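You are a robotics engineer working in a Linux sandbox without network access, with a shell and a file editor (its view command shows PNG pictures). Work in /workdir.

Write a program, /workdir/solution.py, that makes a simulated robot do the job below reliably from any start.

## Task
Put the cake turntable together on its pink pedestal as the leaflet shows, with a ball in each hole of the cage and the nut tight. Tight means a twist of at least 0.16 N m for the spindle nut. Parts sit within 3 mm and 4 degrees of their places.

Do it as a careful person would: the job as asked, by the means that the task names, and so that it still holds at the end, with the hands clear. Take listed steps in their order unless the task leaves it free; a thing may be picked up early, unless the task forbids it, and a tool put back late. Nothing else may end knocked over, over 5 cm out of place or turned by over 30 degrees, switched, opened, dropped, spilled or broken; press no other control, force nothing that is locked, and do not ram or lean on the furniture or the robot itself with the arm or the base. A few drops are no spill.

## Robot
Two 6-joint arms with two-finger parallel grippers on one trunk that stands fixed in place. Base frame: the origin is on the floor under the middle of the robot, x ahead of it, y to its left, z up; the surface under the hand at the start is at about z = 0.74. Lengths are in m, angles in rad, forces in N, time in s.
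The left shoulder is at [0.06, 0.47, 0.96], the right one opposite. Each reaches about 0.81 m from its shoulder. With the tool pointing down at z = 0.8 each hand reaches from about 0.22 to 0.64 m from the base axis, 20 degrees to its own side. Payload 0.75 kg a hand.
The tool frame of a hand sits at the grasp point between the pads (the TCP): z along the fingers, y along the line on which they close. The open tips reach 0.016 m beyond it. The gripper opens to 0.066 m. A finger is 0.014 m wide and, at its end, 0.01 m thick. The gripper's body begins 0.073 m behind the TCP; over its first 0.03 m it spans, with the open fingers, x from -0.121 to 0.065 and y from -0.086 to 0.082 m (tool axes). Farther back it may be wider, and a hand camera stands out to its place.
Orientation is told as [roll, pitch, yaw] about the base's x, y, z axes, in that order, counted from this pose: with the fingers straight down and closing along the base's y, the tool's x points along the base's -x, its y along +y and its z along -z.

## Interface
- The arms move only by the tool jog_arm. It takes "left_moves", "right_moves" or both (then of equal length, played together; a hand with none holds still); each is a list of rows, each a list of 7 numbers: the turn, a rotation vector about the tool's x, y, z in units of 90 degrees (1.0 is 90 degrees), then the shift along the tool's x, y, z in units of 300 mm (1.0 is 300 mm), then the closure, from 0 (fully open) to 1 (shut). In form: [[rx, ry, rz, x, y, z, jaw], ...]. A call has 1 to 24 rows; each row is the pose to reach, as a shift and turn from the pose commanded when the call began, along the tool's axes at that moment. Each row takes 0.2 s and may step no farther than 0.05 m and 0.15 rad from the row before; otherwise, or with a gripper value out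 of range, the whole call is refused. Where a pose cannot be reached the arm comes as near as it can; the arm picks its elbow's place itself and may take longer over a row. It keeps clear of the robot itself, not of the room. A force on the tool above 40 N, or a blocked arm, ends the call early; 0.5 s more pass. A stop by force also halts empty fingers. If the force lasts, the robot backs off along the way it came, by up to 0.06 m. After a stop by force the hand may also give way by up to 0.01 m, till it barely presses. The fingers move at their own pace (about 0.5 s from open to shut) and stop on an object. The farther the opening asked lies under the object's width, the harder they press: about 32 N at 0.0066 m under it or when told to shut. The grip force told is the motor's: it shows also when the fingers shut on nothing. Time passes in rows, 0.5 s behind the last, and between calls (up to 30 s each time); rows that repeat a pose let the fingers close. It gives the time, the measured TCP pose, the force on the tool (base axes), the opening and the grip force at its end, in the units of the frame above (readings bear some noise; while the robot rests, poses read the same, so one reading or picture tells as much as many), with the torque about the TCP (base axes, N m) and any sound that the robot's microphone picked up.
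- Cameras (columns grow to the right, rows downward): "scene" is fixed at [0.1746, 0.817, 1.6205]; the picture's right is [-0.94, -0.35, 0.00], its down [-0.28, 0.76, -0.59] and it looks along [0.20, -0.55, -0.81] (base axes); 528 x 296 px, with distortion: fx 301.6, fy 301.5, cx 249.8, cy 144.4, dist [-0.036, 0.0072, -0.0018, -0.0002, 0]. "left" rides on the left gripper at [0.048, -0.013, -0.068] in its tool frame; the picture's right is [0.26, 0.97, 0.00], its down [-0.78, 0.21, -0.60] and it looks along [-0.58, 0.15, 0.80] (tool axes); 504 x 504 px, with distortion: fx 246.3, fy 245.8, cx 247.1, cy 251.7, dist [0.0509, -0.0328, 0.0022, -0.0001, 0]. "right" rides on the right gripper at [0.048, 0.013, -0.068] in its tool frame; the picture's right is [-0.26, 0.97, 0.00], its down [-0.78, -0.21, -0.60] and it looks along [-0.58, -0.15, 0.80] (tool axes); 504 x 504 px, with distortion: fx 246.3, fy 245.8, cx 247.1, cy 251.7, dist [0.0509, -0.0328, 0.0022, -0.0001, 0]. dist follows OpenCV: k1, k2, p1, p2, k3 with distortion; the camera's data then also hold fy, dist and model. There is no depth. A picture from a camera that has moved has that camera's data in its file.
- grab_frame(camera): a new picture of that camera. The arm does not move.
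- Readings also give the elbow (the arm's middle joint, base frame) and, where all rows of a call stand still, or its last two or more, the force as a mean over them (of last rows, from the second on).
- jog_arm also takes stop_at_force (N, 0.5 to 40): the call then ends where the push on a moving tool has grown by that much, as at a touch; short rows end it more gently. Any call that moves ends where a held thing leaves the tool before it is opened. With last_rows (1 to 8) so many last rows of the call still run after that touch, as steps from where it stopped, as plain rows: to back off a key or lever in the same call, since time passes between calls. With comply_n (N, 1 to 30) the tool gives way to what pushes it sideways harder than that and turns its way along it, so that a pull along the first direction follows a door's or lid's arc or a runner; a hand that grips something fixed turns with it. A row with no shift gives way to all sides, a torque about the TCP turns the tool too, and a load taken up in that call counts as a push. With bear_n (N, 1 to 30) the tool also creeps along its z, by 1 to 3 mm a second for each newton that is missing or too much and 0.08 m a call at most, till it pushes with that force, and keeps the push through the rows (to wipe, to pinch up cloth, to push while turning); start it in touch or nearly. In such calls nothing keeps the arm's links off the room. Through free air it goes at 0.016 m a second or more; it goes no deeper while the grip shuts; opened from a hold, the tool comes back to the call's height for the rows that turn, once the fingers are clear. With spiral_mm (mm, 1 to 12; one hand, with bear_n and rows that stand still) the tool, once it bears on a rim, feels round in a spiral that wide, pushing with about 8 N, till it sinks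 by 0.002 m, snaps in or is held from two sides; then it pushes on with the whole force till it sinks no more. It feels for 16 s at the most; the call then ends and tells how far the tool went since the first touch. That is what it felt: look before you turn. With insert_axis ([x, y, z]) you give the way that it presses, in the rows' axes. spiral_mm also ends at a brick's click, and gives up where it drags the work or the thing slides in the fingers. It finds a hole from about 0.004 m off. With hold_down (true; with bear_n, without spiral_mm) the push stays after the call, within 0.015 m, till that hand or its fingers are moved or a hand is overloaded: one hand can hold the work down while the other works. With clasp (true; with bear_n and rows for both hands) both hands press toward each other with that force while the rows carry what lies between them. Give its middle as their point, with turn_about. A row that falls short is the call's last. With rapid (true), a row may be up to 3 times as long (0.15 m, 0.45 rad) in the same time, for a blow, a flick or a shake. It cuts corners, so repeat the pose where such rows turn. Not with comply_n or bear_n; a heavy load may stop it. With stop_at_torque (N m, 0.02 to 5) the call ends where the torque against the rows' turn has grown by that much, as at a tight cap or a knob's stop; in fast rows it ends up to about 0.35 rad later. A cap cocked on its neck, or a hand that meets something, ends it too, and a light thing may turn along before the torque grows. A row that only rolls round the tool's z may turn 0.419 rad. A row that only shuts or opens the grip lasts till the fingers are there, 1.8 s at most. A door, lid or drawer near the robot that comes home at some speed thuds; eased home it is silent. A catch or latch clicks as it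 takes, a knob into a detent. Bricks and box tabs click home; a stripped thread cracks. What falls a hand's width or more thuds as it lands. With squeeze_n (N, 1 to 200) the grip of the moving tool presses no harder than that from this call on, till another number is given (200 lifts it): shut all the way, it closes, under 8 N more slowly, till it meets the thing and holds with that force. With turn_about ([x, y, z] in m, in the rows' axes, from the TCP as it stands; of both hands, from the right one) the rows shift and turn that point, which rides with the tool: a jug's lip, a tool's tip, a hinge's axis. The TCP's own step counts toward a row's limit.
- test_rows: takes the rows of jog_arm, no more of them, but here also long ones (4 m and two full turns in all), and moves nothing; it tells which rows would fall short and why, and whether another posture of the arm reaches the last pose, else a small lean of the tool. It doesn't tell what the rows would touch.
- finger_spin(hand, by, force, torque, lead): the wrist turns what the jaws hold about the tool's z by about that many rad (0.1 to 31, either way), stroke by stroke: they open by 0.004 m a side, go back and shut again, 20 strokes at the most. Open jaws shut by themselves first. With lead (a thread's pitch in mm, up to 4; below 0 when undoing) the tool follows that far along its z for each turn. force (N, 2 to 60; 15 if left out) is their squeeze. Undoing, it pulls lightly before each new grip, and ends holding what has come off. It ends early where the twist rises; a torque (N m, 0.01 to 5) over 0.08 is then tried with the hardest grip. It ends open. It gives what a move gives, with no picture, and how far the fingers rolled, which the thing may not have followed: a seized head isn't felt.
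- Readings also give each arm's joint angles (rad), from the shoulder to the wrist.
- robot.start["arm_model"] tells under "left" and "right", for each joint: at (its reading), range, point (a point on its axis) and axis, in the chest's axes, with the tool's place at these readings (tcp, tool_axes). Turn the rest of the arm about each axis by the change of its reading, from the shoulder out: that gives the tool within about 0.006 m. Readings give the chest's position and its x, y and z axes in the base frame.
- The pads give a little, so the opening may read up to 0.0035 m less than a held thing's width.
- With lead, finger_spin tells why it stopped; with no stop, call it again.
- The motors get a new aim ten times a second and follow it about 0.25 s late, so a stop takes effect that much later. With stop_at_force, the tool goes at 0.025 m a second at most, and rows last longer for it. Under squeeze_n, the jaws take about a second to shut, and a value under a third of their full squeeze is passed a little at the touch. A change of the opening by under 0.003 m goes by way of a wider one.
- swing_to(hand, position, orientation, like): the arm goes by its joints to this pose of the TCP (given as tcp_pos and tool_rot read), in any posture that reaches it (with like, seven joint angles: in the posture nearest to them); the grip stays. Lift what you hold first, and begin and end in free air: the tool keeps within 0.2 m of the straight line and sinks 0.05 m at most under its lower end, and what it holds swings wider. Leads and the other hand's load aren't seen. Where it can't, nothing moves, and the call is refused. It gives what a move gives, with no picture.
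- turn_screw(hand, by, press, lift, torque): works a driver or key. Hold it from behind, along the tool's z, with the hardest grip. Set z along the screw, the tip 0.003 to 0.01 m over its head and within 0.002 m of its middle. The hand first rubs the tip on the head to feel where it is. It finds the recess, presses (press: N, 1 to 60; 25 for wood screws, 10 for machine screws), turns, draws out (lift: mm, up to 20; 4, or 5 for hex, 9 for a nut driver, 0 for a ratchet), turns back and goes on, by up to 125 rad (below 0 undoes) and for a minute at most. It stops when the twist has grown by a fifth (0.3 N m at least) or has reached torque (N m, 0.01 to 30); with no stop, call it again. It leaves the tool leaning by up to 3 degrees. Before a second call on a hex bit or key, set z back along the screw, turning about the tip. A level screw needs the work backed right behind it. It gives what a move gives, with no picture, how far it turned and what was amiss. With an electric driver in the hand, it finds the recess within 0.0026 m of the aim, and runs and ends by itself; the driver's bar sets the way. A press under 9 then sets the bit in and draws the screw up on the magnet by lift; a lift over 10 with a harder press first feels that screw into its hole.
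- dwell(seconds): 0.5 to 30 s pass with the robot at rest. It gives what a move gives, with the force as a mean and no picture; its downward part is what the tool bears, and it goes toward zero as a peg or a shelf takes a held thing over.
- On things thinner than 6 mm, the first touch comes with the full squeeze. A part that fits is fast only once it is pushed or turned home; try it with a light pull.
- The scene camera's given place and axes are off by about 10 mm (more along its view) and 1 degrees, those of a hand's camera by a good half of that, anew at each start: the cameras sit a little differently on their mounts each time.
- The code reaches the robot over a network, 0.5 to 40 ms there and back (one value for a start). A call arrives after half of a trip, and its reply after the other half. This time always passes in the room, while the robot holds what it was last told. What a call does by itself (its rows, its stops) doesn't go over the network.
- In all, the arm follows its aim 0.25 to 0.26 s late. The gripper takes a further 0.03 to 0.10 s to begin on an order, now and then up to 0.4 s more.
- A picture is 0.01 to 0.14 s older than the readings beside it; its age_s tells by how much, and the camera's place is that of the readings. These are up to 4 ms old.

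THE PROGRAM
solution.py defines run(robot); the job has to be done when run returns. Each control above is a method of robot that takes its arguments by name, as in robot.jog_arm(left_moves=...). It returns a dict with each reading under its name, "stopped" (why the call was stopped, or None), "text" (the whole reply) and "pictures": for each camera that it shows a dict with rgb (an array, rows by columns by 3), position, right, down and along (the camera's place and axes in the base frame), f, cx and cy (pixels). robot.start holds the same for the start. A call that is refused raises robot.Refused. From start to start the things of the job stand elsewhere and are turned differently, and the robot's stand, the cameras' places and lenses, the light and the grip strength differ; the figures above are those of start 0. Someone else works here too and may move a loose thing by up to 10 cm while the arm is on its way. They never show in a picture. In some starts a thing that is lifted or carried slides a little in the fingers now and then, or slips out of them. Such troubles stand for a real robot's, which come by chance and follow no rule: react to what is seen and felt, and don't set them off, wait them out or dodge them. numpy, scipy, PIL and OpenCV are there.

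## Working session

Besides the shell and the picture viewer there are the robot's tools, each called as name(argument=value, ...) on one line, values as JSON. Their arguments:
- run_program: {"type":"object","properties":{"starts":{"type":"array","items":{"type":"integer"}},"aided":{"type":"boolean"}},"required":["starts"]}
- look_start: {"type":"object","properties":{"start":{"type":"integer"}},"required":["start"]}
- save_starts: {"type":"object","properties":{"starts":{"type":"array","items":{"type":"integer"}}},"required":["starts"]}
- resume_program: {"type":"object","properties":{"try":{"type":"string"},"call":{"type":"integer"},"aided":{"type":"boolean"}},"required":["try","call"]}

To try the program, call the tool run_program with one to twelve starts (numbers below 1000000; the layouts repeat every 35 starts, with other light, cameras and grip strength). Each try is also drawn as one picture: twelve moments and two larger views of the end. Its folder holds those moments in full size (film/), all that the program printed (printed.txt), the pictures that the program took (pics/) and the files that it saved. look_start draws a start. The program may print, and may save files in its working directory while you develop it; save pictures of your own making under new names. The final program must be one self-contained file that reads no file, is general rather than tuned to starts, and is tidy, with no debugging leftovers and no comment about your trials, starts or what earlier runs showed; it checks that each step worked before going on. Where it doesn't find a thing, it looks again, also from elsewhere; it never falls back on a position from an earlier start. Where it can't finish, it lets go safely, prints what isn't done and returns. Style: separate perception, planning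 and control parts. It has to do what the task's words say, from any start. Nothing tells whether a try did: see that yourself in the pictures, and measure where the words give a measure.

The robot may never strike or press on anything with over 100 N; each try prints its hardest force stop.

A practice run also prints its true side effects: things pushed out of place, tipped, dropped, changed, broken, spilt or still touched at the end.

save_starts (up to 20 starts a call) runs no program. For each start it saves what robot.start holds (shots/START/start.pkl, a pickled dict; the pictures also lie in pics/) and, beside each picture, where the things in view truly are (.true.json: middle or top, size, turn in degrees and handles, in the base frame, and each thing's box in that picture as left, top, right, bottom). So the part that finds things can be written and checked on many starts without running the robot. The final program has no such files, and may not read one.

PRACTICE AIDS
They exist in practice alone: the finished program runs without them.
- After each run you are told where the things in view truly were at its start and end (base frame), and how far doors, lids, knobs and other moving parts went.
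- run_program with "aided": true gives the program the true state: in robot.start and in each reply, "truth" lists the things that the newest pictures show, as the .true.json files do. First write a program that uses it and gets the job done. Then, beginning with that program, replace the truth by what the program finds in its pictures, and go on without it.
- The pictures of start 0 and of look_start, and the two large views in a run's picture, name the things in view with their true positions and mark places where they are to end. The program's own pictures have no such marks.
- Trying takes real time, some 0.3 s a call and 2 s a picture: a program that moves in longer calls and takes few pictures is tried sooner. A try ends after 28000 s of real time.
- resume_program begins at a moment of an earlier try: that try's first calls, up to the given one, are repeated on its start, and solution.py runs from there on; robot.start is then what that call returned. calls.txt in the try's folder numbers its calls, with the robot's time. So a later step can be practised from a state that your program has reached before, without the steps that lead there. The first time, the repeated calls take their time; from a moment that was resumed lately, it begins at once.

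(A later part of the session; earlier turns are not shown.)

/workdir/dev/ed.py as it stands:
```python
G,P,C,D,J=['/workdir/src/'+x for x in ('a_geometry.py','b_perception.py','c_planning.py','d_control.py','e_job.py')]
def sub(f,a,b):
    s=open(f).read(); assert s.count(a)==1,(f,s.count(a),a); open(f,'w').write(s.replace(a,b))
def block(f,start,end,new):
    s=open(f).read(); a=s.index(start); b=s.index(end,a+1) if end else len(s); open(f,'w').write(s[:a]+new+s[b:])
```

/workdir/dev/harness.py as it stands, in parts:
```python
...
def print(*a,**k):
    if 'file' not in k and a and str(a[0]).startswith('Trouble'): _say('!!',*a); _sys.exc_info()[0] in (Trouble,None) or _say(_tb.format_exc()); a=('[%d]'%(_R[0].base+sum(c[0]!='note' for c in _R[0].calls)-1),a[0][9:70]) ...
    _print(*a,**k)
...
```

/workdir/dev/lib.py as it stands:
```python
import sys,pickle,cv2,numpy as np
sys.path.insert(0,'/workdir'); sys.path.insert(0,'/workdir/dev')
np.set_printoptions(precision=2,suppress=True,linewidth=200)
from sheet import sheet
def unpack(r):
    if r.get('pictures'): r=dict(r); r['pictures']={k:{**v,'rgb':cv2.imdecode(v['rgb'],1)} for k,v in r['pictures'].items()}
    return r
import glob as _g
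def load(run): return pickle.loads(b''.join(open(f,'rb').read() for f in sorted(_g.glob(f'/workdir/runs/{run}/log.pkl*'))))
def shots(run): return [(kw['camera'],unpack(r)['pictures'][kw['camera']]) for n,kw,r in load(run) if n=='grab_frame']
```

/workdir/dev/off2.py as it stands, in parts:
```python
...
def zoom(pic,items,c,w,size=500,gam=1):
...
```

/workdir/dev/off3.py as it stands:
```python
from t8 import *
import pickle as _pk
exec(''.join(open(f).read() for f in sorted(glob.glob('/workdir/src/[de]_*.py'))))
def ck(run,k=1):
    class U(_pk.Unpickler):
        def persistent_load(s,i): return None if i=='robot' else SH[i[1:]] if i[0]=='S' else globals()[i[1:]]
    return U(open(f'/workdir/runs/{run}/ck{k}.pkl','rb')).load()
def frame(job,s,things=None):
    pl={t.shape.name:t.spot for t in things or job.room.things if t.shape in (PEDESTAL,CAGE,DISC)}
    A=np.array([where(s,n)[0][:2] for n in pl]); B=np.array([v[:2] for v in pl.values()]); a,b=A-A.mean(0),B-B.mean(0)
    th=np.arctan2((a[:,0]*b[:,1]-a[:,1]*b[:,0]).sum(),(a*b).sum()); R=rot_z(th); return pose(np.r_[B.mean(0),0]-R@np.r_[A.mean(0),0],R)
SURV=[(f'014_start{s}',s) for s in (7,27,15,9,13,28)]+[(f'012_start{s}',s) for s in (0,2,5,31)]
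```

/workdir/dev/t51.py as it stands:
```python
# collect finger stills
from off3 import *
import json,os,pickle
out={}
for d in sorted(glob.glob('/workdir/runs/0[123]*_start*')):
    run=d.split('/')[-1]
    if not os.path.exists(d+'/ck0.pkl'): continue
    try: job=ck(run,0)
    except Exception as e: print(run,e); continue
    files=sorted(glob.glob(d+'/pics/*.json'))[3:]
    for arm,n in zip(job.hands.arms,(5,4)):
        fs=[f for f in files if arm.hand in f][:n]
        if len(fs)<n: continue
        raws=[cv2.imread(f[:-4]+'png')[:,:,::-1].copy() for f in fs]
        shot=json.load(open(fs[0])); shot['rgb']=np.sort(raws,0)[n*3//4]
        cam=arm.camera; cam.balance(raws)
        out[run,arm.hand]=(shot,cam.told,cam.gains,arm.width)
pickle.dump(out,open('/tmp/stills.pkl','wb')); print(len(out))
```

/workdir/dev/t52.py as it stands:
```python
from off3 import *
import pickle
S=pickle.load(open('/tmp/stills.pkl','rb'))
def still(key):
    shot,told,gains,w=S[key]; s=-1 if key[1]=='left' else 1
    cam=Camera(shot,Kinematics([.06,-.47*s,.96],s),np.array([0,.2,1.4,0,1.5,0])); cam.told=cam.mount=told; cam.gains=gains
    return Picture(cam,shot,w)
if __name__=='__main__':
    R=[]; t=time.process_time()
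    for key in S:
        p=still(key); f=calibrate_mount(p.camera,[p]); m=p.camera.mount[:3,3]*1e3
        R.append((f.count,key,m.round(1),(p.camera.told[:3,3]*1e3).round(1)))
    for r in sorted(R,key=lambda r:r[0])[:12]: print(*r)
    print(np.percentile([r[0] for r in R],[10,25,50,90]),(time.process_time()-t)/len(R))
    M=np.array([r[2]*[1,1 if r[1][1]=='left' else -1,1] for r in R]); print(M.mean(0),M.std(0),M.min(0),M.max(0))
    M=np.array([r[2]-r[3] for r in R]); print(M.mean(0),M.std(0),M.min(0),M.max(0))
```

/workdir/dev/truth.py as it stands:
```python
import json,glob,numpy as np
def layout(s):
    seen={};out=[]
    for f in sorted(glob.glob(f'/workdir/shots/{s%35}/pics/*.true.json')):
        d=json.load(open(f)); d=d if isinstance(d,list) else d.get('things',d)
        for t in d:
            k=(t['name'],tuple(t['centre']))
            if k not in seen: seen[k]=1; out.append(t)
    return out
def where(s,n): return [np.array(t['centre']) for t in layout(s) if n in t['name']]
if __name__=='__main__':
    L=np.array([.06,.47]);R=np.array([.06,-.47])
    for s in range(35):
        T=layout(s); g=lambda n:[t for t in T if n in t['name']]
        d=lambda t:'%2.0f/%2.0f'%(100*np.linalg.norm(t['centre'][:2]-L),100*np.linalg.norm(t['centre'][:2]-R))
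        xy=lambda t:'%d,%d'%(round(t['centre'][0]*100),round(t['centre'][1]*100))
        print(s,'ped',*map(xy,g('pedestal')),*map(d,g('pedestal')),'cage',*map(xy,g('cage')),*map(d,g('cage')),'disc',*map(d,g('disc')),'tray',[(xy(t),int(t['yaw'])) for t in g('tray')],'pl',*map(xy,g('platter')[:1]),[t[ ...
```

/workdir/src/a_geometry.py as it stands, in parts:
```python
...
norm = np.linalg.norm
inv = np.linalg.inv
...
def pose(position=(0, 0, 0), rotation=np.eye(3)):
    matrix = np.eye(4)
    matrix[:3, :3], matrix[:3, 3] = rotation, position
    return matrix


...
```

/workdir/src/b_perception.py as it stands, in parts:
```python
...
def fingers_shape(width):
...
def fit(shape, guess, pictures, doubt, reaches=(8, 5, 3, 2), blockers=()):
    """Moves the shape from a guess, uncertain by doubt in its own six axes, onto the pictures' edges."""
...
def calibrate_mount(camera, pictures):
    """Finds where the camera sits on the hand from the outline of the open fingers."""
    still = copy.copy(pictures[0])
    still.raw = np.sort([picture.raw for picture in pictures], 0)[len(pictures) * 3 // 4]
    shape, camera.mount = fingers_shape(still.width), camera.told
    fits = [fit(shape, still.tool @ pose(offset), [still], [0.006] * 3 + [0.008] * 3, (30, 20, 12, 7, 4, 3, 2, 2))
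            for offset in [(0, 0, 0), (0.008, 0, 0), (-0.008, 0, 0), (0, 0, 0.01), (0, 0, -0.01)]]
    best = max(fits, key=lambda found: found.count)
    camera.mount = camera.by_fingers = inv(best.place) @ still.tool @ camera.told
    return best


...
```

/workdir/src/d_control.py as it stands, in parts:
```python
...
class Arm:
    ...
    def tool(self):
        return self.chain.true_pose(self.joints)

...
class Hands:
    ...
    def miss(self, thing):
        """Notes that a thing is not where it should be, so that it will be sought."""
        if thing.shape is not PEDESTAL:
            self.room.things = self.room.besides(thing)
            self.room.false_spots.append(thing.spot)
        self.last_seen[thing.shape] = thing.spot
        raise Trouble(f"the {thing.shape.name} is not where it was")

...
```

```bash
cd /workdir/dev; export OMP_NUM_THREADS=1 OPENBLAS_NUM_THREADS=1; sed -i 's/try: job=ck(run,0)/try: job=ck(run,0); job.hands/; s/except Exception as e: print(run,e); continue/except Exception as e: continue/' t51.py; python3 t51.py; python3 t52.py
```

```text
44
46 ('031_start177', 'left') [ 41.3 -14.  -87.6] [ 47.8 -12.5 -66.7]
101 ('031_start171', 'right') [ 42.1   3.1 -61.9] [ 49.1  12.1 -68. ]
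101 ('031_start179', 'right') [ 39.2  12.5 -58.3] [ 48.   14.  -68.6]
102 ('031_start176', 'right') [ 43.8   9.7 -59.5] [ 48.9  12.9 -68.3]
102 ('031_start192', 'right') [ 49.6  15.7 -65.1] [ 47.3  11.2 -68.1]
103 ('029_start165', 'left') [ 40.1 -13.5 -67. ] [ 48.  -13.3 -67.2]
103 ('029_start167', 'left') [ 46.9  -7.5 -65. ] [ 47.8 -12.9 -67.1]
103 ('029_start169', 'left') [ 41.6 -16.1 -71.5] [ 47.5 -12.3 -67.3]
103 ('031_start191', 'left') [ 41.7 -13.1 -59.1] [ 47.9 -12.4 -67.4]
104 ('029_start140', 'left') [ 38.1 -14.6 -65.1] [ 47.5 -12.9 -67.2]
104 ('029_start140', 'right') [ 49.5   9.2 -66. ] [ 47.7  14.  -68.6]
104 ('029_start154', 'left') [ 50.9 -14.  -77.6] [ 47.4 -13.2 -67.4]
[102.3 104.  104.  104. ] 0.21537430322727272
[ 46.82 -13.12 -68.93] [4.33 3.09 6.69] [ 38.1 -18.5 -87.6] [ 56.2  -3.1 -58.3]
[-0.63 -0.64 -1.11] [4.5  3.11 6.83] [ -9.4  -9.  -20.9] [ 9.6  5.5 10.3]
```

```bash
cd /workdir/dev; export OMP_NUM_THREADS=1 OPENBLAS_NUM_THREADS=1; cat > t53.py <<'E'
from t52 import *
p=still(('031_start177','left')); shape=fingers_shape(p.width); R=[]
for off in itertools.product((-.012,-.006,0,.006,.012),(-.008,0,.008),(-.016,-.008,0,.008,.016)):
    f=fit(shape,p.tool@pose(off),[p],[0.006]*3+[0.008]*3,(30,20,12,7,4,3,2,2)); R.append((f.count,off,f))
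R.sort(key=lambda r:-r[0])
for c,off,f in R[:10]: print(c,off,((inv(f.place)@p.tool@p.camera.told)[:3,3]*1e3).round(1))
print([r[0] for r in R])
im=zoom(p,[(shape,p.tool,(0,0,255)),(shape,R[0][2].place,(0,255,0))],(252,252),504,900,.6); cv2.imwrite('/workdir/view/a.png',im)
E
python3 t53.py
```

```text
95 (0.006, -0.008, 0.016) [ 33.4  -3.9 -59.2]
95 (0.012, -0.008, 0.016) [ 33.4  -3.9 -59.2]
94 (0.006, -0.008, 0) [ 33.4  -3.9 -59.2]
94 (0.012, -0.008, -0.016) [ 33.4  -3.9 -59.2]
94 (0.012, -0.008, -0.008) [ 33.4  -3.9 -59.2]
94 (0.012, -0.008, 0) [ 33.4  -3.9 -59.2]
94 (0.012, -0.008, 0.008) [ 33.4  -3.9 -59.2]
93 (0.006, -0.008, -0.008) [ 33.4  -3.9 -59.2]
93 (0.006, -0.008, 0.008) [ 33.4  -3.9 -59.2]
67 (0.012, 0, -0.016) [ 34.   -4.8 -62.9]
[95, 95, 94, 94, 94, 94, 94, 93, 93, 67, 60, 49, 48, 47, 46, 46, 46, 46, 46, 45, 45, 45, 45, 43, 43, 43, 38, 36, 35, 35, 35, 35, 34, 34, 34, 34, 34, 34, 34, 33, 33, 32, 32, 32, 32, 31, 31, 31, 31, 31, 31, 31, 30, 30, 30, 30, 30, 30, 29, 29, 28, 22, 19, 18, 16, 15, 14, 14, 12, 12, 11, 11, 9, 8, 8]
```

View /workdir/view/a.png

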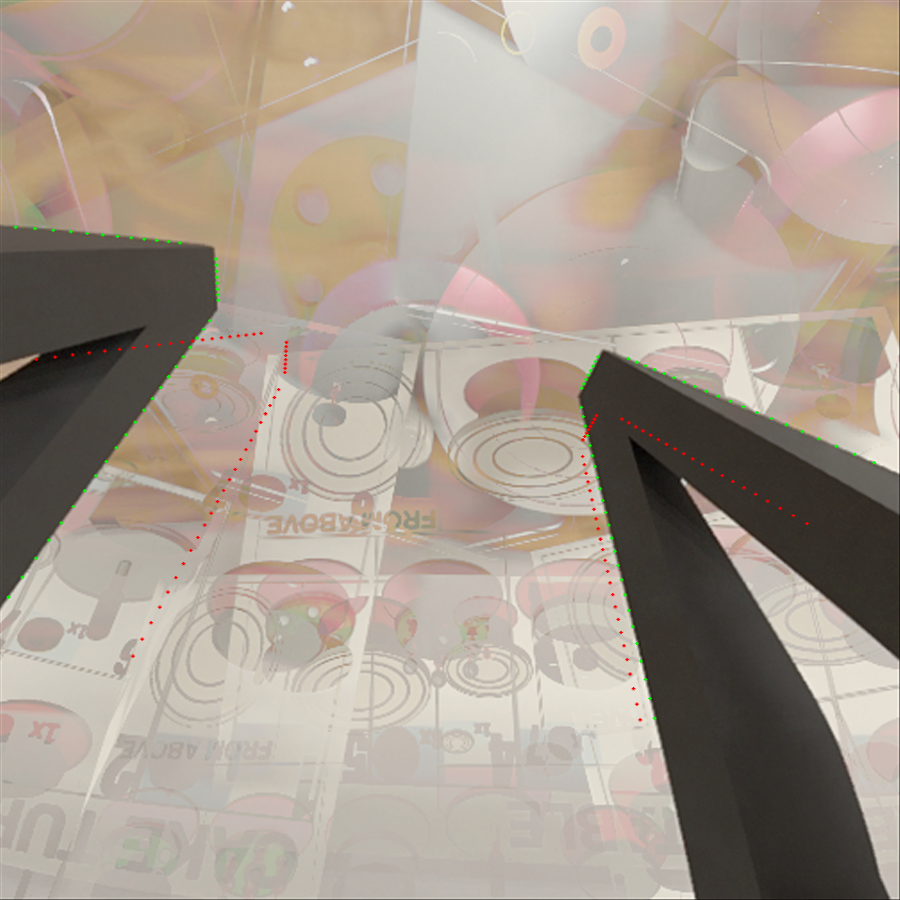

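```bash
cd /workdir; export OMP_NUM_THREADS=1 OPENBLAS_NUM_THREADS=1; PYTHONPATH=dev python3 - <<'E'
from ed import *
sub(P,'''    fits = [fit(shape, still.tool @ pose(offset), [still], [0.006] * 3 + [0.008] * 3, (30, 20, 12, 7, 4, 3, 2, 2))
            for offset in [(0, 0, 0), (0.008, 0, 0), (-0.008, 0, 0), (0, 0, 0.01), (0, 0, -0.01)]]
''','''    offsets = itertools.product(0.008 * np.arange(-2, 3), 0.006 * np.arange(-2, 3), (0, 0.012, -0.012))
    fits = [fit(shape, still.tool @ pose(offset), [still], [0.008] * 6, (30, 20, 12, 7, 4, 3, 2, 2))
            for offset in offsets]
''')
sub(P,'''    camera.mount = camera.by_fingers = inv(best.place) @ still.tool @ camera.told
    return best
''','''    camera.mount = camera.by_fingers = inv(best.place) @ still.tool @ camera.told
    return best
''')
E
cd dev; python3 t52.py; cat > t54.py <<'E'
from off2 import *
import re
J=[]
for d in sorted(glob.glob('/workdir/runs/031_start*'))+sorted(glob.glob('/workdir/runs/029_start*')):
    run=d.split('/')[-1]
    try: L=[c for c in load(run) if c[0]!='note']
    except Exception: continue
    prev=None
    for l in open(d+'/dev.txt'):
        m=re.match(r'(\d+) +([lr]) move (\[.*?\]) lean (\S+) miss (\[.*?\]) w (\S+)',l)
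        if not m: continue
        n=int(m[1]); h='left' if m[2]=='l' else 'right'; t=np.array(eval(m[3])); miss=np.array(eval(m[5])); f=L[n][2][h+'_wrist_force'][2]
        down=prev is not None and prev[0]==h and norm((t-prev[1])[:2])<4 and t[2]<prev[1][2]
        if down and prev[3]: J.append((f-prev[2],f,miss[2],run,n,t,float(m[6])))
        prev=(h,t,f,down)
import pickle; pickle.dump(J,open('/tmp/J.pkl','wb'))
A=np.array([j[:3] for j in J]); print(len(A))
free=A[abs(A[:,2])<1.5]; print('free jump',np.percentile(free[:,0],[1,10,50,90,99,100]).round(1),'f',np.percentile(free[:,1],[1,10,50,90,99,100]).round(1))
for j in sorted(J,key=lambda j:-j[0])[:45]: print(np.round(j[:3],1),*j[3:])
E
python3 t54.py
```

```text
95 ('031_start177', 'left') [ 33.4  -3.9 -59.2] [ 47.8 -12.5 -66.7]
101 ('031_start171', 'right') [ 42.1   3.1 -61.9] [ 49.1  12.1 -68. ]
101 ('031_start179', 'right') [ 39.2  12.5 -58.3] [ 48.   14.  -68.6]
102 ('031_start176', 'right') [ 43.8   9.8 -59.5] [ 48.9  12.9 -68.3]
103 ('029_start165', 'left') [ 40.1 -13.5 -67. ] [ 48.  -13.3 -67.2]
103 ('029_start167', 'left') [ 46.9  -7.5 -65. ] [ 47.8 -12.9 -67.1]
103 ('031_start191', 'left') [ 41.7 -13.1 -59.1] [ 47.9 -12.4 -67.4]
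103 ('031_start192', 'right') [ 49.5  15.7 -65.1] [ 47.3  11.2 -68.1]
104 ('029_start140', 'left') [ 38.  -14.6 -65.1] [ 47.5 -12.9 -67.2]
104 ('029_start140', 'right') [ 49.5   9.2 -66. ] [ 47.7  14.  -68.6]
104 ('029_start154', 'left') [ 50.8 -14.  -77.6] [ 47.4 -13.2 -67.4]
104 ('029_start154', 'right') [ 49.7   8.1 -77.4] [ 46.7  13.4 -68.2]
[103. 104. 104. 104.] 3.495905993681818
[ 46.63 -12.88 -68.29] [4.7  3.36 6.23] [ 33.4 -18.5 -82.7] [ 56.2  -3.1 -58.3]
[-0.82 -0.41 -0.47] [4.87 3.39 6.26] [-14.4  -9.  -14.9] [ 9.6  8.6 10.3]
1908
free jump [-3.6 -1.   0.2  1.9  5.  10.2] f [ 1.3  3.3  4.4  5.9  8.5 11.6]
[33.4 38.2  5.6] 031_start176 340 [306.3 445.8 762.3] 43.5
[32.  37.   4.5] 031_start176 379 [306.7 445.9 763.2] 45.1
[31.9 36.4  5.1] 031_start176 351 [306.6 445.9 762.9] 45.2
[31.2 36.6  5.1] 031_start176 365 [307.  445.9 763. ] 45.1
[30.9 35.7  4.8] 031_start176 393 [306.9 445.4 763.2] 45.0
[29.8 35.4  5.6] 031_start176 329 [305.9 445.8 762.5] 44.0
[29.4 34.5  5.1] 031_start176 318 [305.  446.7 762.6] 42.4
[20.6 35.4  3. ] 031_start176 396 [306.9 445.4 763.2] 44.7
[19.8 23.4  5.9] 029_start154 262 [ 312.  -165.5  762. ] 34.9
[19.7 37.3  3.4] 031_start176 368 [307.  445.9 763. ] 44.8
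[18.4 22.9  6. ] 031_start189 157 [ 310.3 -164.6  762. ] 35.2
[18.1 34.3  3.6] 031_start176 354 [306.6 445.9 762.9] 44.2
[17.8 32.4  3.7] 031_start176 382 [306.7 445.9 763.2] 44.1
[17.7 35.6  5.3] 029_start154 268 [ 312.  -165.5  762. ] 35.6
[17.7 20.8  5.3] 029_start154 282 [ 309.2 -165.   762. ] 34.6
[17.7 27.9  5.3] 029_start154 360 [ 314.3 -161.4  762. ] 35.4
[16.7 32.4  5.3] 029_start154 343 [ 313.4 -161.6  762. ] 36.5
[16.5 24.4  9.3] 031_start174 214 [ 278.2 -103.8  758. ] 35.3
[16.2 21.1  5.3] 029_start154 357 [ 314.3 -161.4  762. ] 35.2
[15.5 20.   5.3] 029_start154 168 [ 311.6 -166.2  762. ] 35.4
[15.5 36.3  5.9] 029_start154 346 [ 313.4 -161.6  762. ] 36.1
[15.  26.9  5.9] 029_start154 320 [ 313.1 -162.4  762. ] 35.2
[14.8 18.7  6.5] 029_start154 300 [ 313.4 -163.2  762. ] 35.4
[14.2 33.7  5.1] 029_start154 323 [ 313.1 -162.4  762. ] 36.3
[14.2 29.1  5.8] 031_start189 160 [ 310.3 -164.6  762. ] 35.2
[14.2 18.6  5.9] 029_start154 244 [ 308.3 -166.4  762. ] 34.3
[14.2 18.   5.5] 029_start154 337 [ 313.4 -161.6  762. ] 35.4
[13.8 34.   6.5] 029_start154 306 [ 313.4 -163.2  762. ] 35.3
[13.5 29.2  5.9] 029_start154 171 [ 311.6 -166.2  762. ] 36.3
[13.1 17.3  5.3] 029_start154 226 [ 308.9 -166.2  762. ] 35.0
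[12.8 16.3  5.5] 029_start154 317 [ 313.1 -162.4  762. ] 34.9
[12.8  5.5 -1.7] 029_start155 699 [419.4 210.1 864. ] 13.8
[12.8 32.8  5.5] 029_start154 232 [ 308.9 -166.2  762. ] 36.0
[12.  29.6  5.7] 029_start154 288 [ 309.2 -165.   762. ] 34.8
[11.8 38.   5.1] 029_start154 271 [ 312.  -165.5  762. ] 35.1
[11.7 34.   6.1] 029_start154 174 [ 311.6 -166.2  762. ] 35.7
[11.5 22.1  9.3] 031_start174 326 [481.5 305.7 847.2] 39.3
[11.3 22.7  5.7] 029_start154 247 [ 308.3 -166.4  762. ] 33.9
[11.1 32.8  4.9] 029_start154 363 [ 314.3 -161.4  762. ] 35.2
[10.9 27.9  5.7] 029_start154 303 [ 313.4 -163.2  762. ] 35.9
[10.8 30.1  5.5] 029_start154 250 [ 308.3 -166.4  762. ] 34.6
[10.3 23.3  5.3] 029_start154 229 [ 308.9 -166.2  762. ] 35.1
[10.2  4.3  0.5] 031_start174 336 [480.4 307.1 860.2] 39.2
[10.   4.1 -0.8] 031_start174 324 [481.5 305.7 860.2] 39.3
[9.9 4.4 0.9] 031_start174 642 [420.3 232.7 863.4] 13.8
```

```bash
cd /workdir; for r in 199:174 191:631 172:330 171:81 174:214; do n=${r#*:}; echo "== $r"; awk -v n=$n '$1>=n-7 && $1<=n+6' runs/031_start${r%:*}/dev.txt | cut -c1-200; done; awk '$1>=318 && $1<=340' runs/031_start174/dev.txt | cut -c1-160
```

```text
== 199:174
167   l move [340.7, -18.5, 802.0] lean 0.00 miss [-0.5, 1.0, -4.8] w 17.2 
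169   l move [358.7, 276.7, 857.7] lean 0.00 miss [-0.8, 0.6, -1.4] w 17.2 
170   fit ball [359.1, 276.8, 839.2] moved [0.0, 0.0, 0.2] tilt [-4.5, 3.6] 0.667 12
170   held ball [-1.0, 0.0, 17.0] [3.1, 2.2, -1000.0] at [359.1, 276.8, 839.2] [-4.5, 3.6]
170   fit holes [369.3, 230.5, 794.7] moved [0.0, 0.3, 0.4] tilt [0.4, 1.9] 0.577 75
170   fit holes [369.3, 230.5, 794.6] moved [0.0, 0.3, 0.3] tilt [0.3, 1.8] 0.575 77
170   fit holes [369.3, 230.5, 794.6] moved [0.0, 0.3, 0.3] tilt [-2.6, 2.3] 0.651 84
170   fit holes [369.3, 230.5, 794.7] moved [0.0, 0.3, 0.4] tilt [0.1, 0.9] 0.947 126
170   fit holes [369.3, 230.6, 794.6] moved [0.0, 0.4, 0.3] tilt [0.9, 3.4] 0.622 84
170   fit holes [369.3, 230.5, 794.7] moved [0.0, 0.3, 0.4] tilt [-0.4, 2.1] 0.572 79
170   fit holes [369.3, 230.6, 794.7] moved [0.0, 0.3, 0.4] tilt [1.3, 1.4] 0.577 79
172   l move [358.7, 277.0, 822.8] lean 0.00 miss [0.5, 0.4, 0.1] w 17.2 
173   l move [358.7, 277.0, 817.8] lean 0.00 miss [0.2, 0.6, 0.1] w 17.2 
174 !! Trouble: the left arm stopped short (stopped in row 1 (left hand): the force on the tool passed its limit at 40 N (the readings are from after the stop); the commanded pose is now the measured 
175   l move [358.9, 277.5, 857.9] lean 0.00 miss [1.1, -0.1, 4.0] w 34.3 
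178   r move [585.4, -125.7, 816.9] lean 0.32 miss [-0.9, 1.0, 1.5] w 34.4 
180   r move [586.2, -127.2, 786.9] lean 0.32 miss [-1.6, -0.1, 0.9] w 34.4 
== 191:631
624   fit platter's side [373.9, 511.9, 743.6] moved [-1.0, 0.4, -0.7] tilt [-0.7, 0.1] 0.963 260
625   l move [337.1, 620.1, 803.9] lean 1.12 miss [0.7, -0.3, -0.8] w 65.8 
626   l move [345.3, 593.8, 790.6] lean 1.12 miss [0.1, 0.3, 0.2] w 65.8 
627   l jaw 0 w 23.5 21.6 
629   l move [344.1, 597.5, 860.2] lean 1.73 miss [-1.0, -0.0, 0.6] w 13.7 
630   held platter [2.8, -67.0, 81.1] [8.6, 938.2, 345.9] at [371.1, 512.2, 806.8] [69.3, -183.1]
631   l move [341.5, 605.8, 909.8] lean 1.92 miss [-1.2, 0.1, -1.5] w 13.7 
631 !! Trouble: there is no clear way for the hand.
631 !! Trouble: there is no clear way for the hand.
632   l move [344.1, 597.5, 860.2] lean 1.73 miss [0.8, 1.0, -2.1] w 13.7 
634   l move [345.3, 593.8, 790.6] lean 1.12 miss [1.3, 5.5, 5.2] w 20.2 
635   l jaw 0.066 w 66.0 0.1 
636   l move [332.8, 633.9, 810.9] lean 1.12 miss [0.9, 1.0, 0.9] w 66.0 
== 172:330
323   l move [495.5, 213.6, 861.9] lean 0.00 miss [-1.4, 0.4, -0.8] w 34.1 
324   fit holes [484.1, 258.6, 794.9] moved [1.0, -0.3, -0.1] tilt [0.2, -1.0] 0.389 58
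324   fit holes [484.1, 258.5, 794.9] moved [1.0, -0.3, -0.1] tilt [1.1, -0.8] 0.438 64
324   fit holes [483.8, 258.7, 795.1] moved [0.7, -0.2, 0.1] tilt [-2.0, 4.0] 0.566 81
324   fit holes [484.1, 258.5, 794.9] moved [0.9, -0.3, -0.1] tilt [0.5, -1.5] 0.752 106
324   fit holes [483.8, 258.8, 795.4] moved [0.6, -0.1, 0.4] tilt [1.9, 8.6] 0.51 74
324   fit holes [484.0, 258.7, 795.2] moved [0.8, -0.2, 0.2] tilt [3.1, 4.5] 0.407 61
324   fit holes [484.2, 258.5, 794.8] moved [1.0, -0.4, -0.2] tilt [-0.7, -4.1] 0.375 57
324 STEP 10 a ball in each hole
325   l move [484.1, 258.5, 944.9] lean 0.00 miss [-1.1, 0.3, 1.2] w 34.1 
326   fit holes [484.0, 258.1, 794.4] moved [-0.1, -0.4, -0.5] tilt [1.6, 1.7] 0.514 108
326   fit holes [484.0, 258.1, 794.5] moved [-0.1, -0.4, -0.4] tilt [2.6, 2.1] 0.531 112
326   fit holes [484.0, 258.1, 794.4] moved [-0.1, -0.4, -0.5] tilt [0.7, 2.3] 0.588 124
326   fit holes [484.0, 258.1, 794.4] moved [-0.1, -0.4, -0.5] tilt [1.5, -0.3] 0.853 180
326   fit holes [484.0, 258.0, 794.5] moved [-0.1, -0.5, -0.4] tilt [1.9, 0.3] 0.645 136
326   fit holes [484.0, 258.1, 794.4] moved [-0.1, -0.4, -0.5] tilt [0.3, 4.5] 0.517 109
326   fit holes [484.0, 258.1, 794.4] moved [-0.1, -0.4, -0.5] tilt [1.2, 1.9] 0.543 113
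326 STEP 11 the disc
327   l move [482.1, 258.7, 897.2] lean 0.32 miss [0.0, 1.6, -2.4] w 34.1 
328   fit turntable [483.6, 258.7, 740.2] moved [-0.4, 0.6, 0.1] tilt [5.2, 3.2] 0.838 67
329   l move [544.7, 61.4, 825.9] lean 0.32 miss [-1.8, -0.7, 3.3] w 57.9 
330   fit disc [548.0, 60.7, 744.3] moved [1.8, 0.6, 0.2] tilt [-1.1, 0.1] 0.129 12
330 !! Trouble: the disc is not where it was.
331   l move [544.7, 61.4, 865.9] lean 0.32 miss [-2.6, -0.7, -2.4] w 57.9 
332   l move [538.3, 103.9, 944.1] lean 0.26 miss [-2.1, 1.6, -3.4] w 57.9 
334   l move [519.1, 83.0, 946.3] lean 0.21 miss [-0.1, 1.4, -1.6] w 57.9 
336   l move [501.7, 60.5, 944.1] lean 0.26 miss [-0.0, 0.6, 1.8] w 57.9 
== 171:81
74   fit cage [377.0, 11.3, 744.2] moved [-0.1, -0.3, 0.3] tilt [1.4, 2.4] 0.989 92
75   l move [378.7, 8.9, 792.4] lean 0.00 miss [-0.9, -0.1, 1.3] w 47.9 
76   fit cage [377.0, 11.7, 744.2] moved [0.0, 0.3, 0.0] tilt [2.4, 2.0] 0.988 81
77   l move [378.7, 9.2, 776.7] lean 0.00 miss [-0.5, -1.2, 0.2] w 47.9 
78   l move [378.7, 9.2, 768.9] lean 0.00 miss [-0.9, -0.5, 0.5] w 47.9 
79   l jaw 0 w 27.9 32.7 
80   l move [378.7, 9.2, 808.9] lean 0.00 miss [0.3, 2.9, -4.4] w 28.0 
81 !! Trouble: the left arm stopped short (stopped in row 17 (left hand): the held thing left the tool; the commanded pose is now the measured one).
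82   l jaw 0.044 w 44.0 0.1 
84   l move [434.6, 279.9, 947.3] lean 0.18 miss [-0.7, 0.1, 0.8] w 44.0 
86   l move [429.5, 249.9, 950.0] lean 0.00 miss [-0.2, -0.0, -0.0] w 44.0 
== 174:214
208   r move [276.4, -102.8, 782.5] lean 0.00 miss [-0.7, 1.0, 0.1] w 34.3 
210   r move [278.2, -103.8, 766.2] lean 0.00 miss [-1.0, -1.7, -1.6] w 34.3 
211   r move [278.2, -103.8, 758.0] lean 0.00 miss [-1.7, -2.9, -1.9] w 34.3 
212   r move [278.2, -103.8, 774.0] lean 0.00 miss [-0.8, -1.7, 0.5] w 34.3 
213   r move [278.2, -103.8, 764.0] lean 0.00 miss [1.0, 1.6, 3.3] w 34.4 
214   r move [278.2, -103.8, 758.0] lean 0.00 miss [1.4, 2.3, 9.3] w 35.3 
214 !! Trouble: the fingers met something beside the ball.
215   l move [442.7, 303.5, 903.2] lean 0.00 miss [-3.2, -0.3, 0.2] w 34.0 
216   r move [278.2, -103.8, 798.0] lean 0.00 miss [-0.2, -0.7, 1.6] w 34.4 
217   r move [274.7, -103.8, 812.5] lean 0.00 miss [0.7, -0.9, 1.3] w 34.4 
219   r move [272.4, -102.8, 782.5] lean 0.00 miss [0.3, -1.2, 0.2] w 34.4 
318   l move [481.9, 305.6, 860.5] lean 0.29 miss [0.3, -0.3, -0.4] w 39.4 
319   l move [481.9, 305.6, 853.5] lean 0.29 miss [0.9, 1.1, 3.2] w 39.3 
320   l move [481.9, 305.6, 847.5] lean 0.29 miss [1.1, 0.8, 8.9] w 39.3 
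321   l move [481.9, 305.6, 886.5] lean 0.29 miss [-0.8, -0.5, -0.1] w 39.3 
322   fit disc [483.2, 304.8, 863.8] moved [-0.8, 0.3, 0.2] tilt [60.5, -22.9] 0.889 80
322   held disc [4.6, 0.3, 22.5] [-340.3, 0.6, -940.3] at [483.2, 304.8, 863.8] [60.5, -22.9]
322   fit turntable [484.8, 306.7, 740.9] moved [-0.0, 1.3, 0.4] tilt [2.7, -1.9] 0.9 9
323   l move [481.5, 305.7, 877.2] lean 0.35 miss [-0.8, -0.4, -0.4] w 39.3 
324   l move [481.5, 305.7, 860.2] lean 0.35 miss [-0.3, -0.9, -0.8] w 39.3 
325   l move [481.5, 305.7, 853.2] lean 0.35 miss [0.9, -0.2, 4.3] w 39.3 
326   l move [481.5, 305.7, 847.2] lean 0.35 miss [1.3, 0.8, 9.3] w 39.3 
327   l move [481.5, 305.7, 886.2] lean 0.35 miss [-0.7, -0.1, 0.5] w 39.3 
328   fit disc [483.6, 305.3, 864.0] moved [-0.4, 0.1, -0.2] tilt [35.9, -10.6] 0.878 79
328   held disc [5.1, 0.3, 22.6] [-367.5, -1.8, -930.0] at [483.6, 305.3, 864.0] [35.9, -10.6]
328   fit turntable [484.5, 306.2, 740.7] moved [-0.3, 0.8, 0.2] tilt [1.5, -7.3] 1.0 11
329   l move [482.2, 305.8, 877.4] lean 0.38 miss [1.2, -0.7, 1.2] w 39.3 
330   l move [482.2, 305.8, 860.4] lean 0.38 miss [-0.5, 0.4, 0.5] w 39.3 
331   l move [482.2, 305.8, 853.4] lean 0.38 miss [0.2, 1.0, 3.2] w 39.3 
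332   l move [482.2, 305.8, 847.4] lean 0.38 miss [0.9, 0.9, 9.4] w 39.3 
333   l move [482.2, 305.8, 886.4] lean 0.38 miss [0.1, 1.8, -1.3] w 39.2 
334   fit disc [484.4, 307.7, 861.8] moved [-1.3, 0.1, -0.2] tilt [94.2, -25.1] 0.924 85
334   held disc [6.3, 0.2, 22.3] [-454.5, -3.1, -890.8] at [484.4, 307.7, 861.8] [94.2, -25.1]
334   fit turntable [484.4, 306.3, 740.9] moved [-0.4, 0.9, 0.4] tilt [2.4, -5.6] 1.0 13
335   l move [480.4, 307.1, 877.2] lean 0.47 miss [-0.9, -0.9, -0.9] w 39.2 
336   l move [480.4, 307.1, 860.2] lean 0.47 miss [1.1, 0.5, 0.5] w 39.2 
337   l move [480.4, 307.1, 876.2] lean 0.47 miss [-1.7, 1.8, -0.8] w 39.2 
338   l move [480.4, 307.1, 866.2] lean 0.47 miss [-0.5, 0.8, -0.8] w 39.2 
339   l move [480.4, 307.1, 860.2] lean 0.47 miss [0.0, 1.8, -0.2] w 39.2 
340   l move [480.4, 307.1, 876.2] lean 0.47 miss [-0.0, 0.3, -0.7] w 39.2 
```

```bash
cd /workdir; export OMP_NUM_THREADS=1 OPENBLAS_NUM_THREADS=1; awk '$1>=340 && $1<=365' runs/031_start174/dev.txt | cut -c1-160; awk '$1>=336 && $1<=350' runs/031_start172/dev.txt | cut -c1-160; python3 - <<'E'
import sys; sys.path.insert(0,'dev')
from off2 import *
L=[c for c in load('031_start199') if c[0]!='note']
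for n in (172,173,174):
    r=L[n][2]; print(n,np.round(r['left_joint angles'],3),r['left_tcp_pos'],r['left_wrist_force'],r['left_ft_torque'],r['left_width'],r['left_grasp_force'],L[n][1]['left_moves'][0], r.get('sound'))
E
SZ=500 NC=3 python3 dev/vf.py 031_start172:330 031_start174:322 031_start174:334
```

```text
340   l move [480.4, 307.1, 876.2] lean 0.47 miss [-0.0, 0.3, -0.7] w 39.2 
341   l move [480.4, 307.1, 866.2] lean 0.47 miss [0.6, -1.3, 0.2] w 39.2 
342   l move [480.4, 307.1, 860.2] lean 0.47 miss [0.4, -0.7, 1.4] w 39.2 
343   l move [480.4, 307.1, 853.2] lean 0.47 miss [-0.3, 0.4, 0.6] w 39.2 
344   l move [480.4, 307.1, 847.2] lean 0.47 miss [-0.3, 0.2, -0.6] w 39.2 
345   l move [480.4, 307.1, 841.2] lean 0.47 miss [-0.5, 0.5, -0.3] w 39.2 
346   l move [480.4, 307.1, 835.0] lean 0.47 miss [0.2, 0.2, 2.6] w 39.2 
347   l jaw 0.058 w 58.0 0.0 
348   l move [480.4, 307.1, 880.0] lean 0.47 miss [-1.1, 0.9, -2.2] w 58.0 
349   fit turntable [485.1, 306.8, 741.9] moved [0.2, 1.4, 1.4] tilt [-5.2, 7.7] 0.8 80
349   fit disc [484.7, 307.3, 815.2] moved [0.1, -0.2, -0.0] tilt [-5.0, 5.4] 0.932 68
349 cpu 2.068
349 STEP 12 starting the nut
350   l move [296.6, 239.7, 813.2] lean 0.00 miss [-2.1, 0.2, -0.9] w 43.9 
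351   fit nut [296.0, 239.0, 740.1] moved [-0.2, 0.3, 0.1] tilt [-1.8, 1.5] 0.875 42
352   l move [296.0, 239.0, 783.3] lean 0.00 miss [-1.0, 0.1, -2.0] w 43.9 
353   fit nut [296.2, 238.8, 740.2] moved [-0.2, -0.1, 0.1] tilt [-2.2, 1.3] 0.833 40
354   l move [296.2, 238.8, 766.7] lean 0.00 miss [-1.1, 0.8, -0.1] w 43.9 
355   l move [296.2, 238.8, 758.4] lean 0.00 miss [-1.4, 1.9, -0.4] w 43.9 
356   l move [296.2, 238.8, 774.4] lean 0.00 miss [-1.7, 1.2, 1.5] w 43.9 
357   l move [296.2, 238.8, 764.4] lean 0.00 miss [0.0, -0.5, 0.9] w 43.9 
358   l move [296.2, 238.8, 758.4] lean 0.00 miss [-0.7, 0.2, 0.3] w 43.9 
359   l jaw 0 w 26.5 22.9 
360   l move [296.2, 238.8, 798.4] lean 0.00 miss [0.4, 0.5, 1.1] w 26.5 
362   l move [485.0, 307.1, 899.3] lean 0.00 miss [-1.6, 2.3, -1.2] w 26.5 
363   fit nut [482.6, 309.5, 880.4] moved [-0.1, -0.7, 0.6] tilt [-28.6, -8.9] 0.706 24
363   held nut [-0.2, 0.5, 17.9] [-14.5, 24.4, -999.6] at [482.6, 309.5, 880.4] [-28.6, -8.9]
363   fit turntable [484.9, 307.0, 741.2] moved [0.3, -0.5, -0.7] tilt [-4.3, 5.5] 0.791 91
364   l move [485.2, 307.8, 880.0] lean 0.00 miss [-0.6, 2.0, 0.8] w 26.5 
365   fit nut [483.9, 309.6, 863.6] moved [0.3, -0.0, 0.3] tilt [-48.1, -19.3] 0.647 22
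365   held nut [0.1, 0.3, 17.6] [-13.0, 42.5, -999.0] at [483.9, 309.6, 863.6] [-48.1, -19.3]
365   fit turntable [484.7, 307.4, 741.3] moved [0.1, -0.2, 0.1] tilt [-5.0, 4.9] 0.873 96
336   l move [501.7, 60.5, 944.1] lean 0.26 miss [-0.0, 0.6, 1.8] w 57.9 
339   l move [482.1, 261.1, 897.5] lean 0.39 miss [-1.1, 1.0, 0.6] w 57.9 
340   fit turntable [483.6, 259.0, 740.3] moved [-0.4, 0.0, 0.0] tilt [4.7, 1.3] 0.853 64
341   l move [557.0, 65.1, 825.1] lean 0.40 miss [-1.1, -0.2, 2.6] w 57.9 
342   fit disc [558.6, 64.3, 744.6] moved [-0.9, 1.2, 1.4] tilt [-1.7, 7.7] 0.899 80
343   l move [556.1, 66.3, 796.5] lean 0.40 miss [-1.1, -1.7, 0.2] w 57.9 
344   fit disc [558.8, 64.3, 744.8] moved [0.2, -0.0, 0.3] tilt [-5.5, 6.8] 0.884 76
345   l move [556.3, 66.3, 778.1] lean 0.40 miss [-1.1, -1.0, 1.7] w 57.9 
346   l move [556.3, 66.3, 768.8] lean 0.40 miss [-1.4, 1.3, -1.0] w 57.9 
347   l jaw 0 w 39.5 33.1 
348   l move [556.3, 66.3, 808.8] lean 0.40 miss [-1.2, 2.1, -7.1] w 39.5 
349   l move [482.3, 263.6, 902.3] lean 0.38 miss [-1.7, -0.5, -1.7] w 39.5 
350   fit disc [482.6, 258.3, 877.3] moved [0.3, -0.8, 0.1] tilt [0.1, -8.9] 0.903 65
350   held disc [3.2, -0.0, 23.4] [-373.6, 1.7, -927.6] at [482.6, 258.3, 877.3] [0.1, -8.9]
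350   fit turntable [484.1, 259.1, 740.3] moved [0.0, 0.0, 0.0] tilt [0.0, 0.0] 0.0 0
172 [0.56 0.28 0.   2.06 0.02 0.81 0.03] [0.3584, 0.2768, 0.8228] [1.6, -0.7, 5.4] [0.19, 0.31, -0.03] 0.0172 26.0 [0.00048743514441545435, -0.0012313545987716475, -0.0010284711055303284, -0.002510313334619929, -0.0009128376886163858, -0.0003602773390054548, 1.0] None
173 [0.56 0.29 0.   2.06 0.02 0.79 0.03] [0.3581, 0.277, 0.8181] [0.9, 0.5, 7.5] [0.13, 0.38, 0.03] 0.0172 26.2 [0.00039509324409723766, 0.000501604429816699, -0.0005873930025826284, 0.0005195859677238162, -0.0007118921006353067, 0.0025006884979258035, 1.0] None
174 [0.56 0.29 0.   2.06 0.03 0.79 0.02] [0.3581, 0.2771, 0.8181] [0.4, 0.2, 2.3] [0.17, 0.16, 0.02] 0.0311 0.0 [0, 0, 0, 0, 0, 0, 0.48484848484848486] None
```

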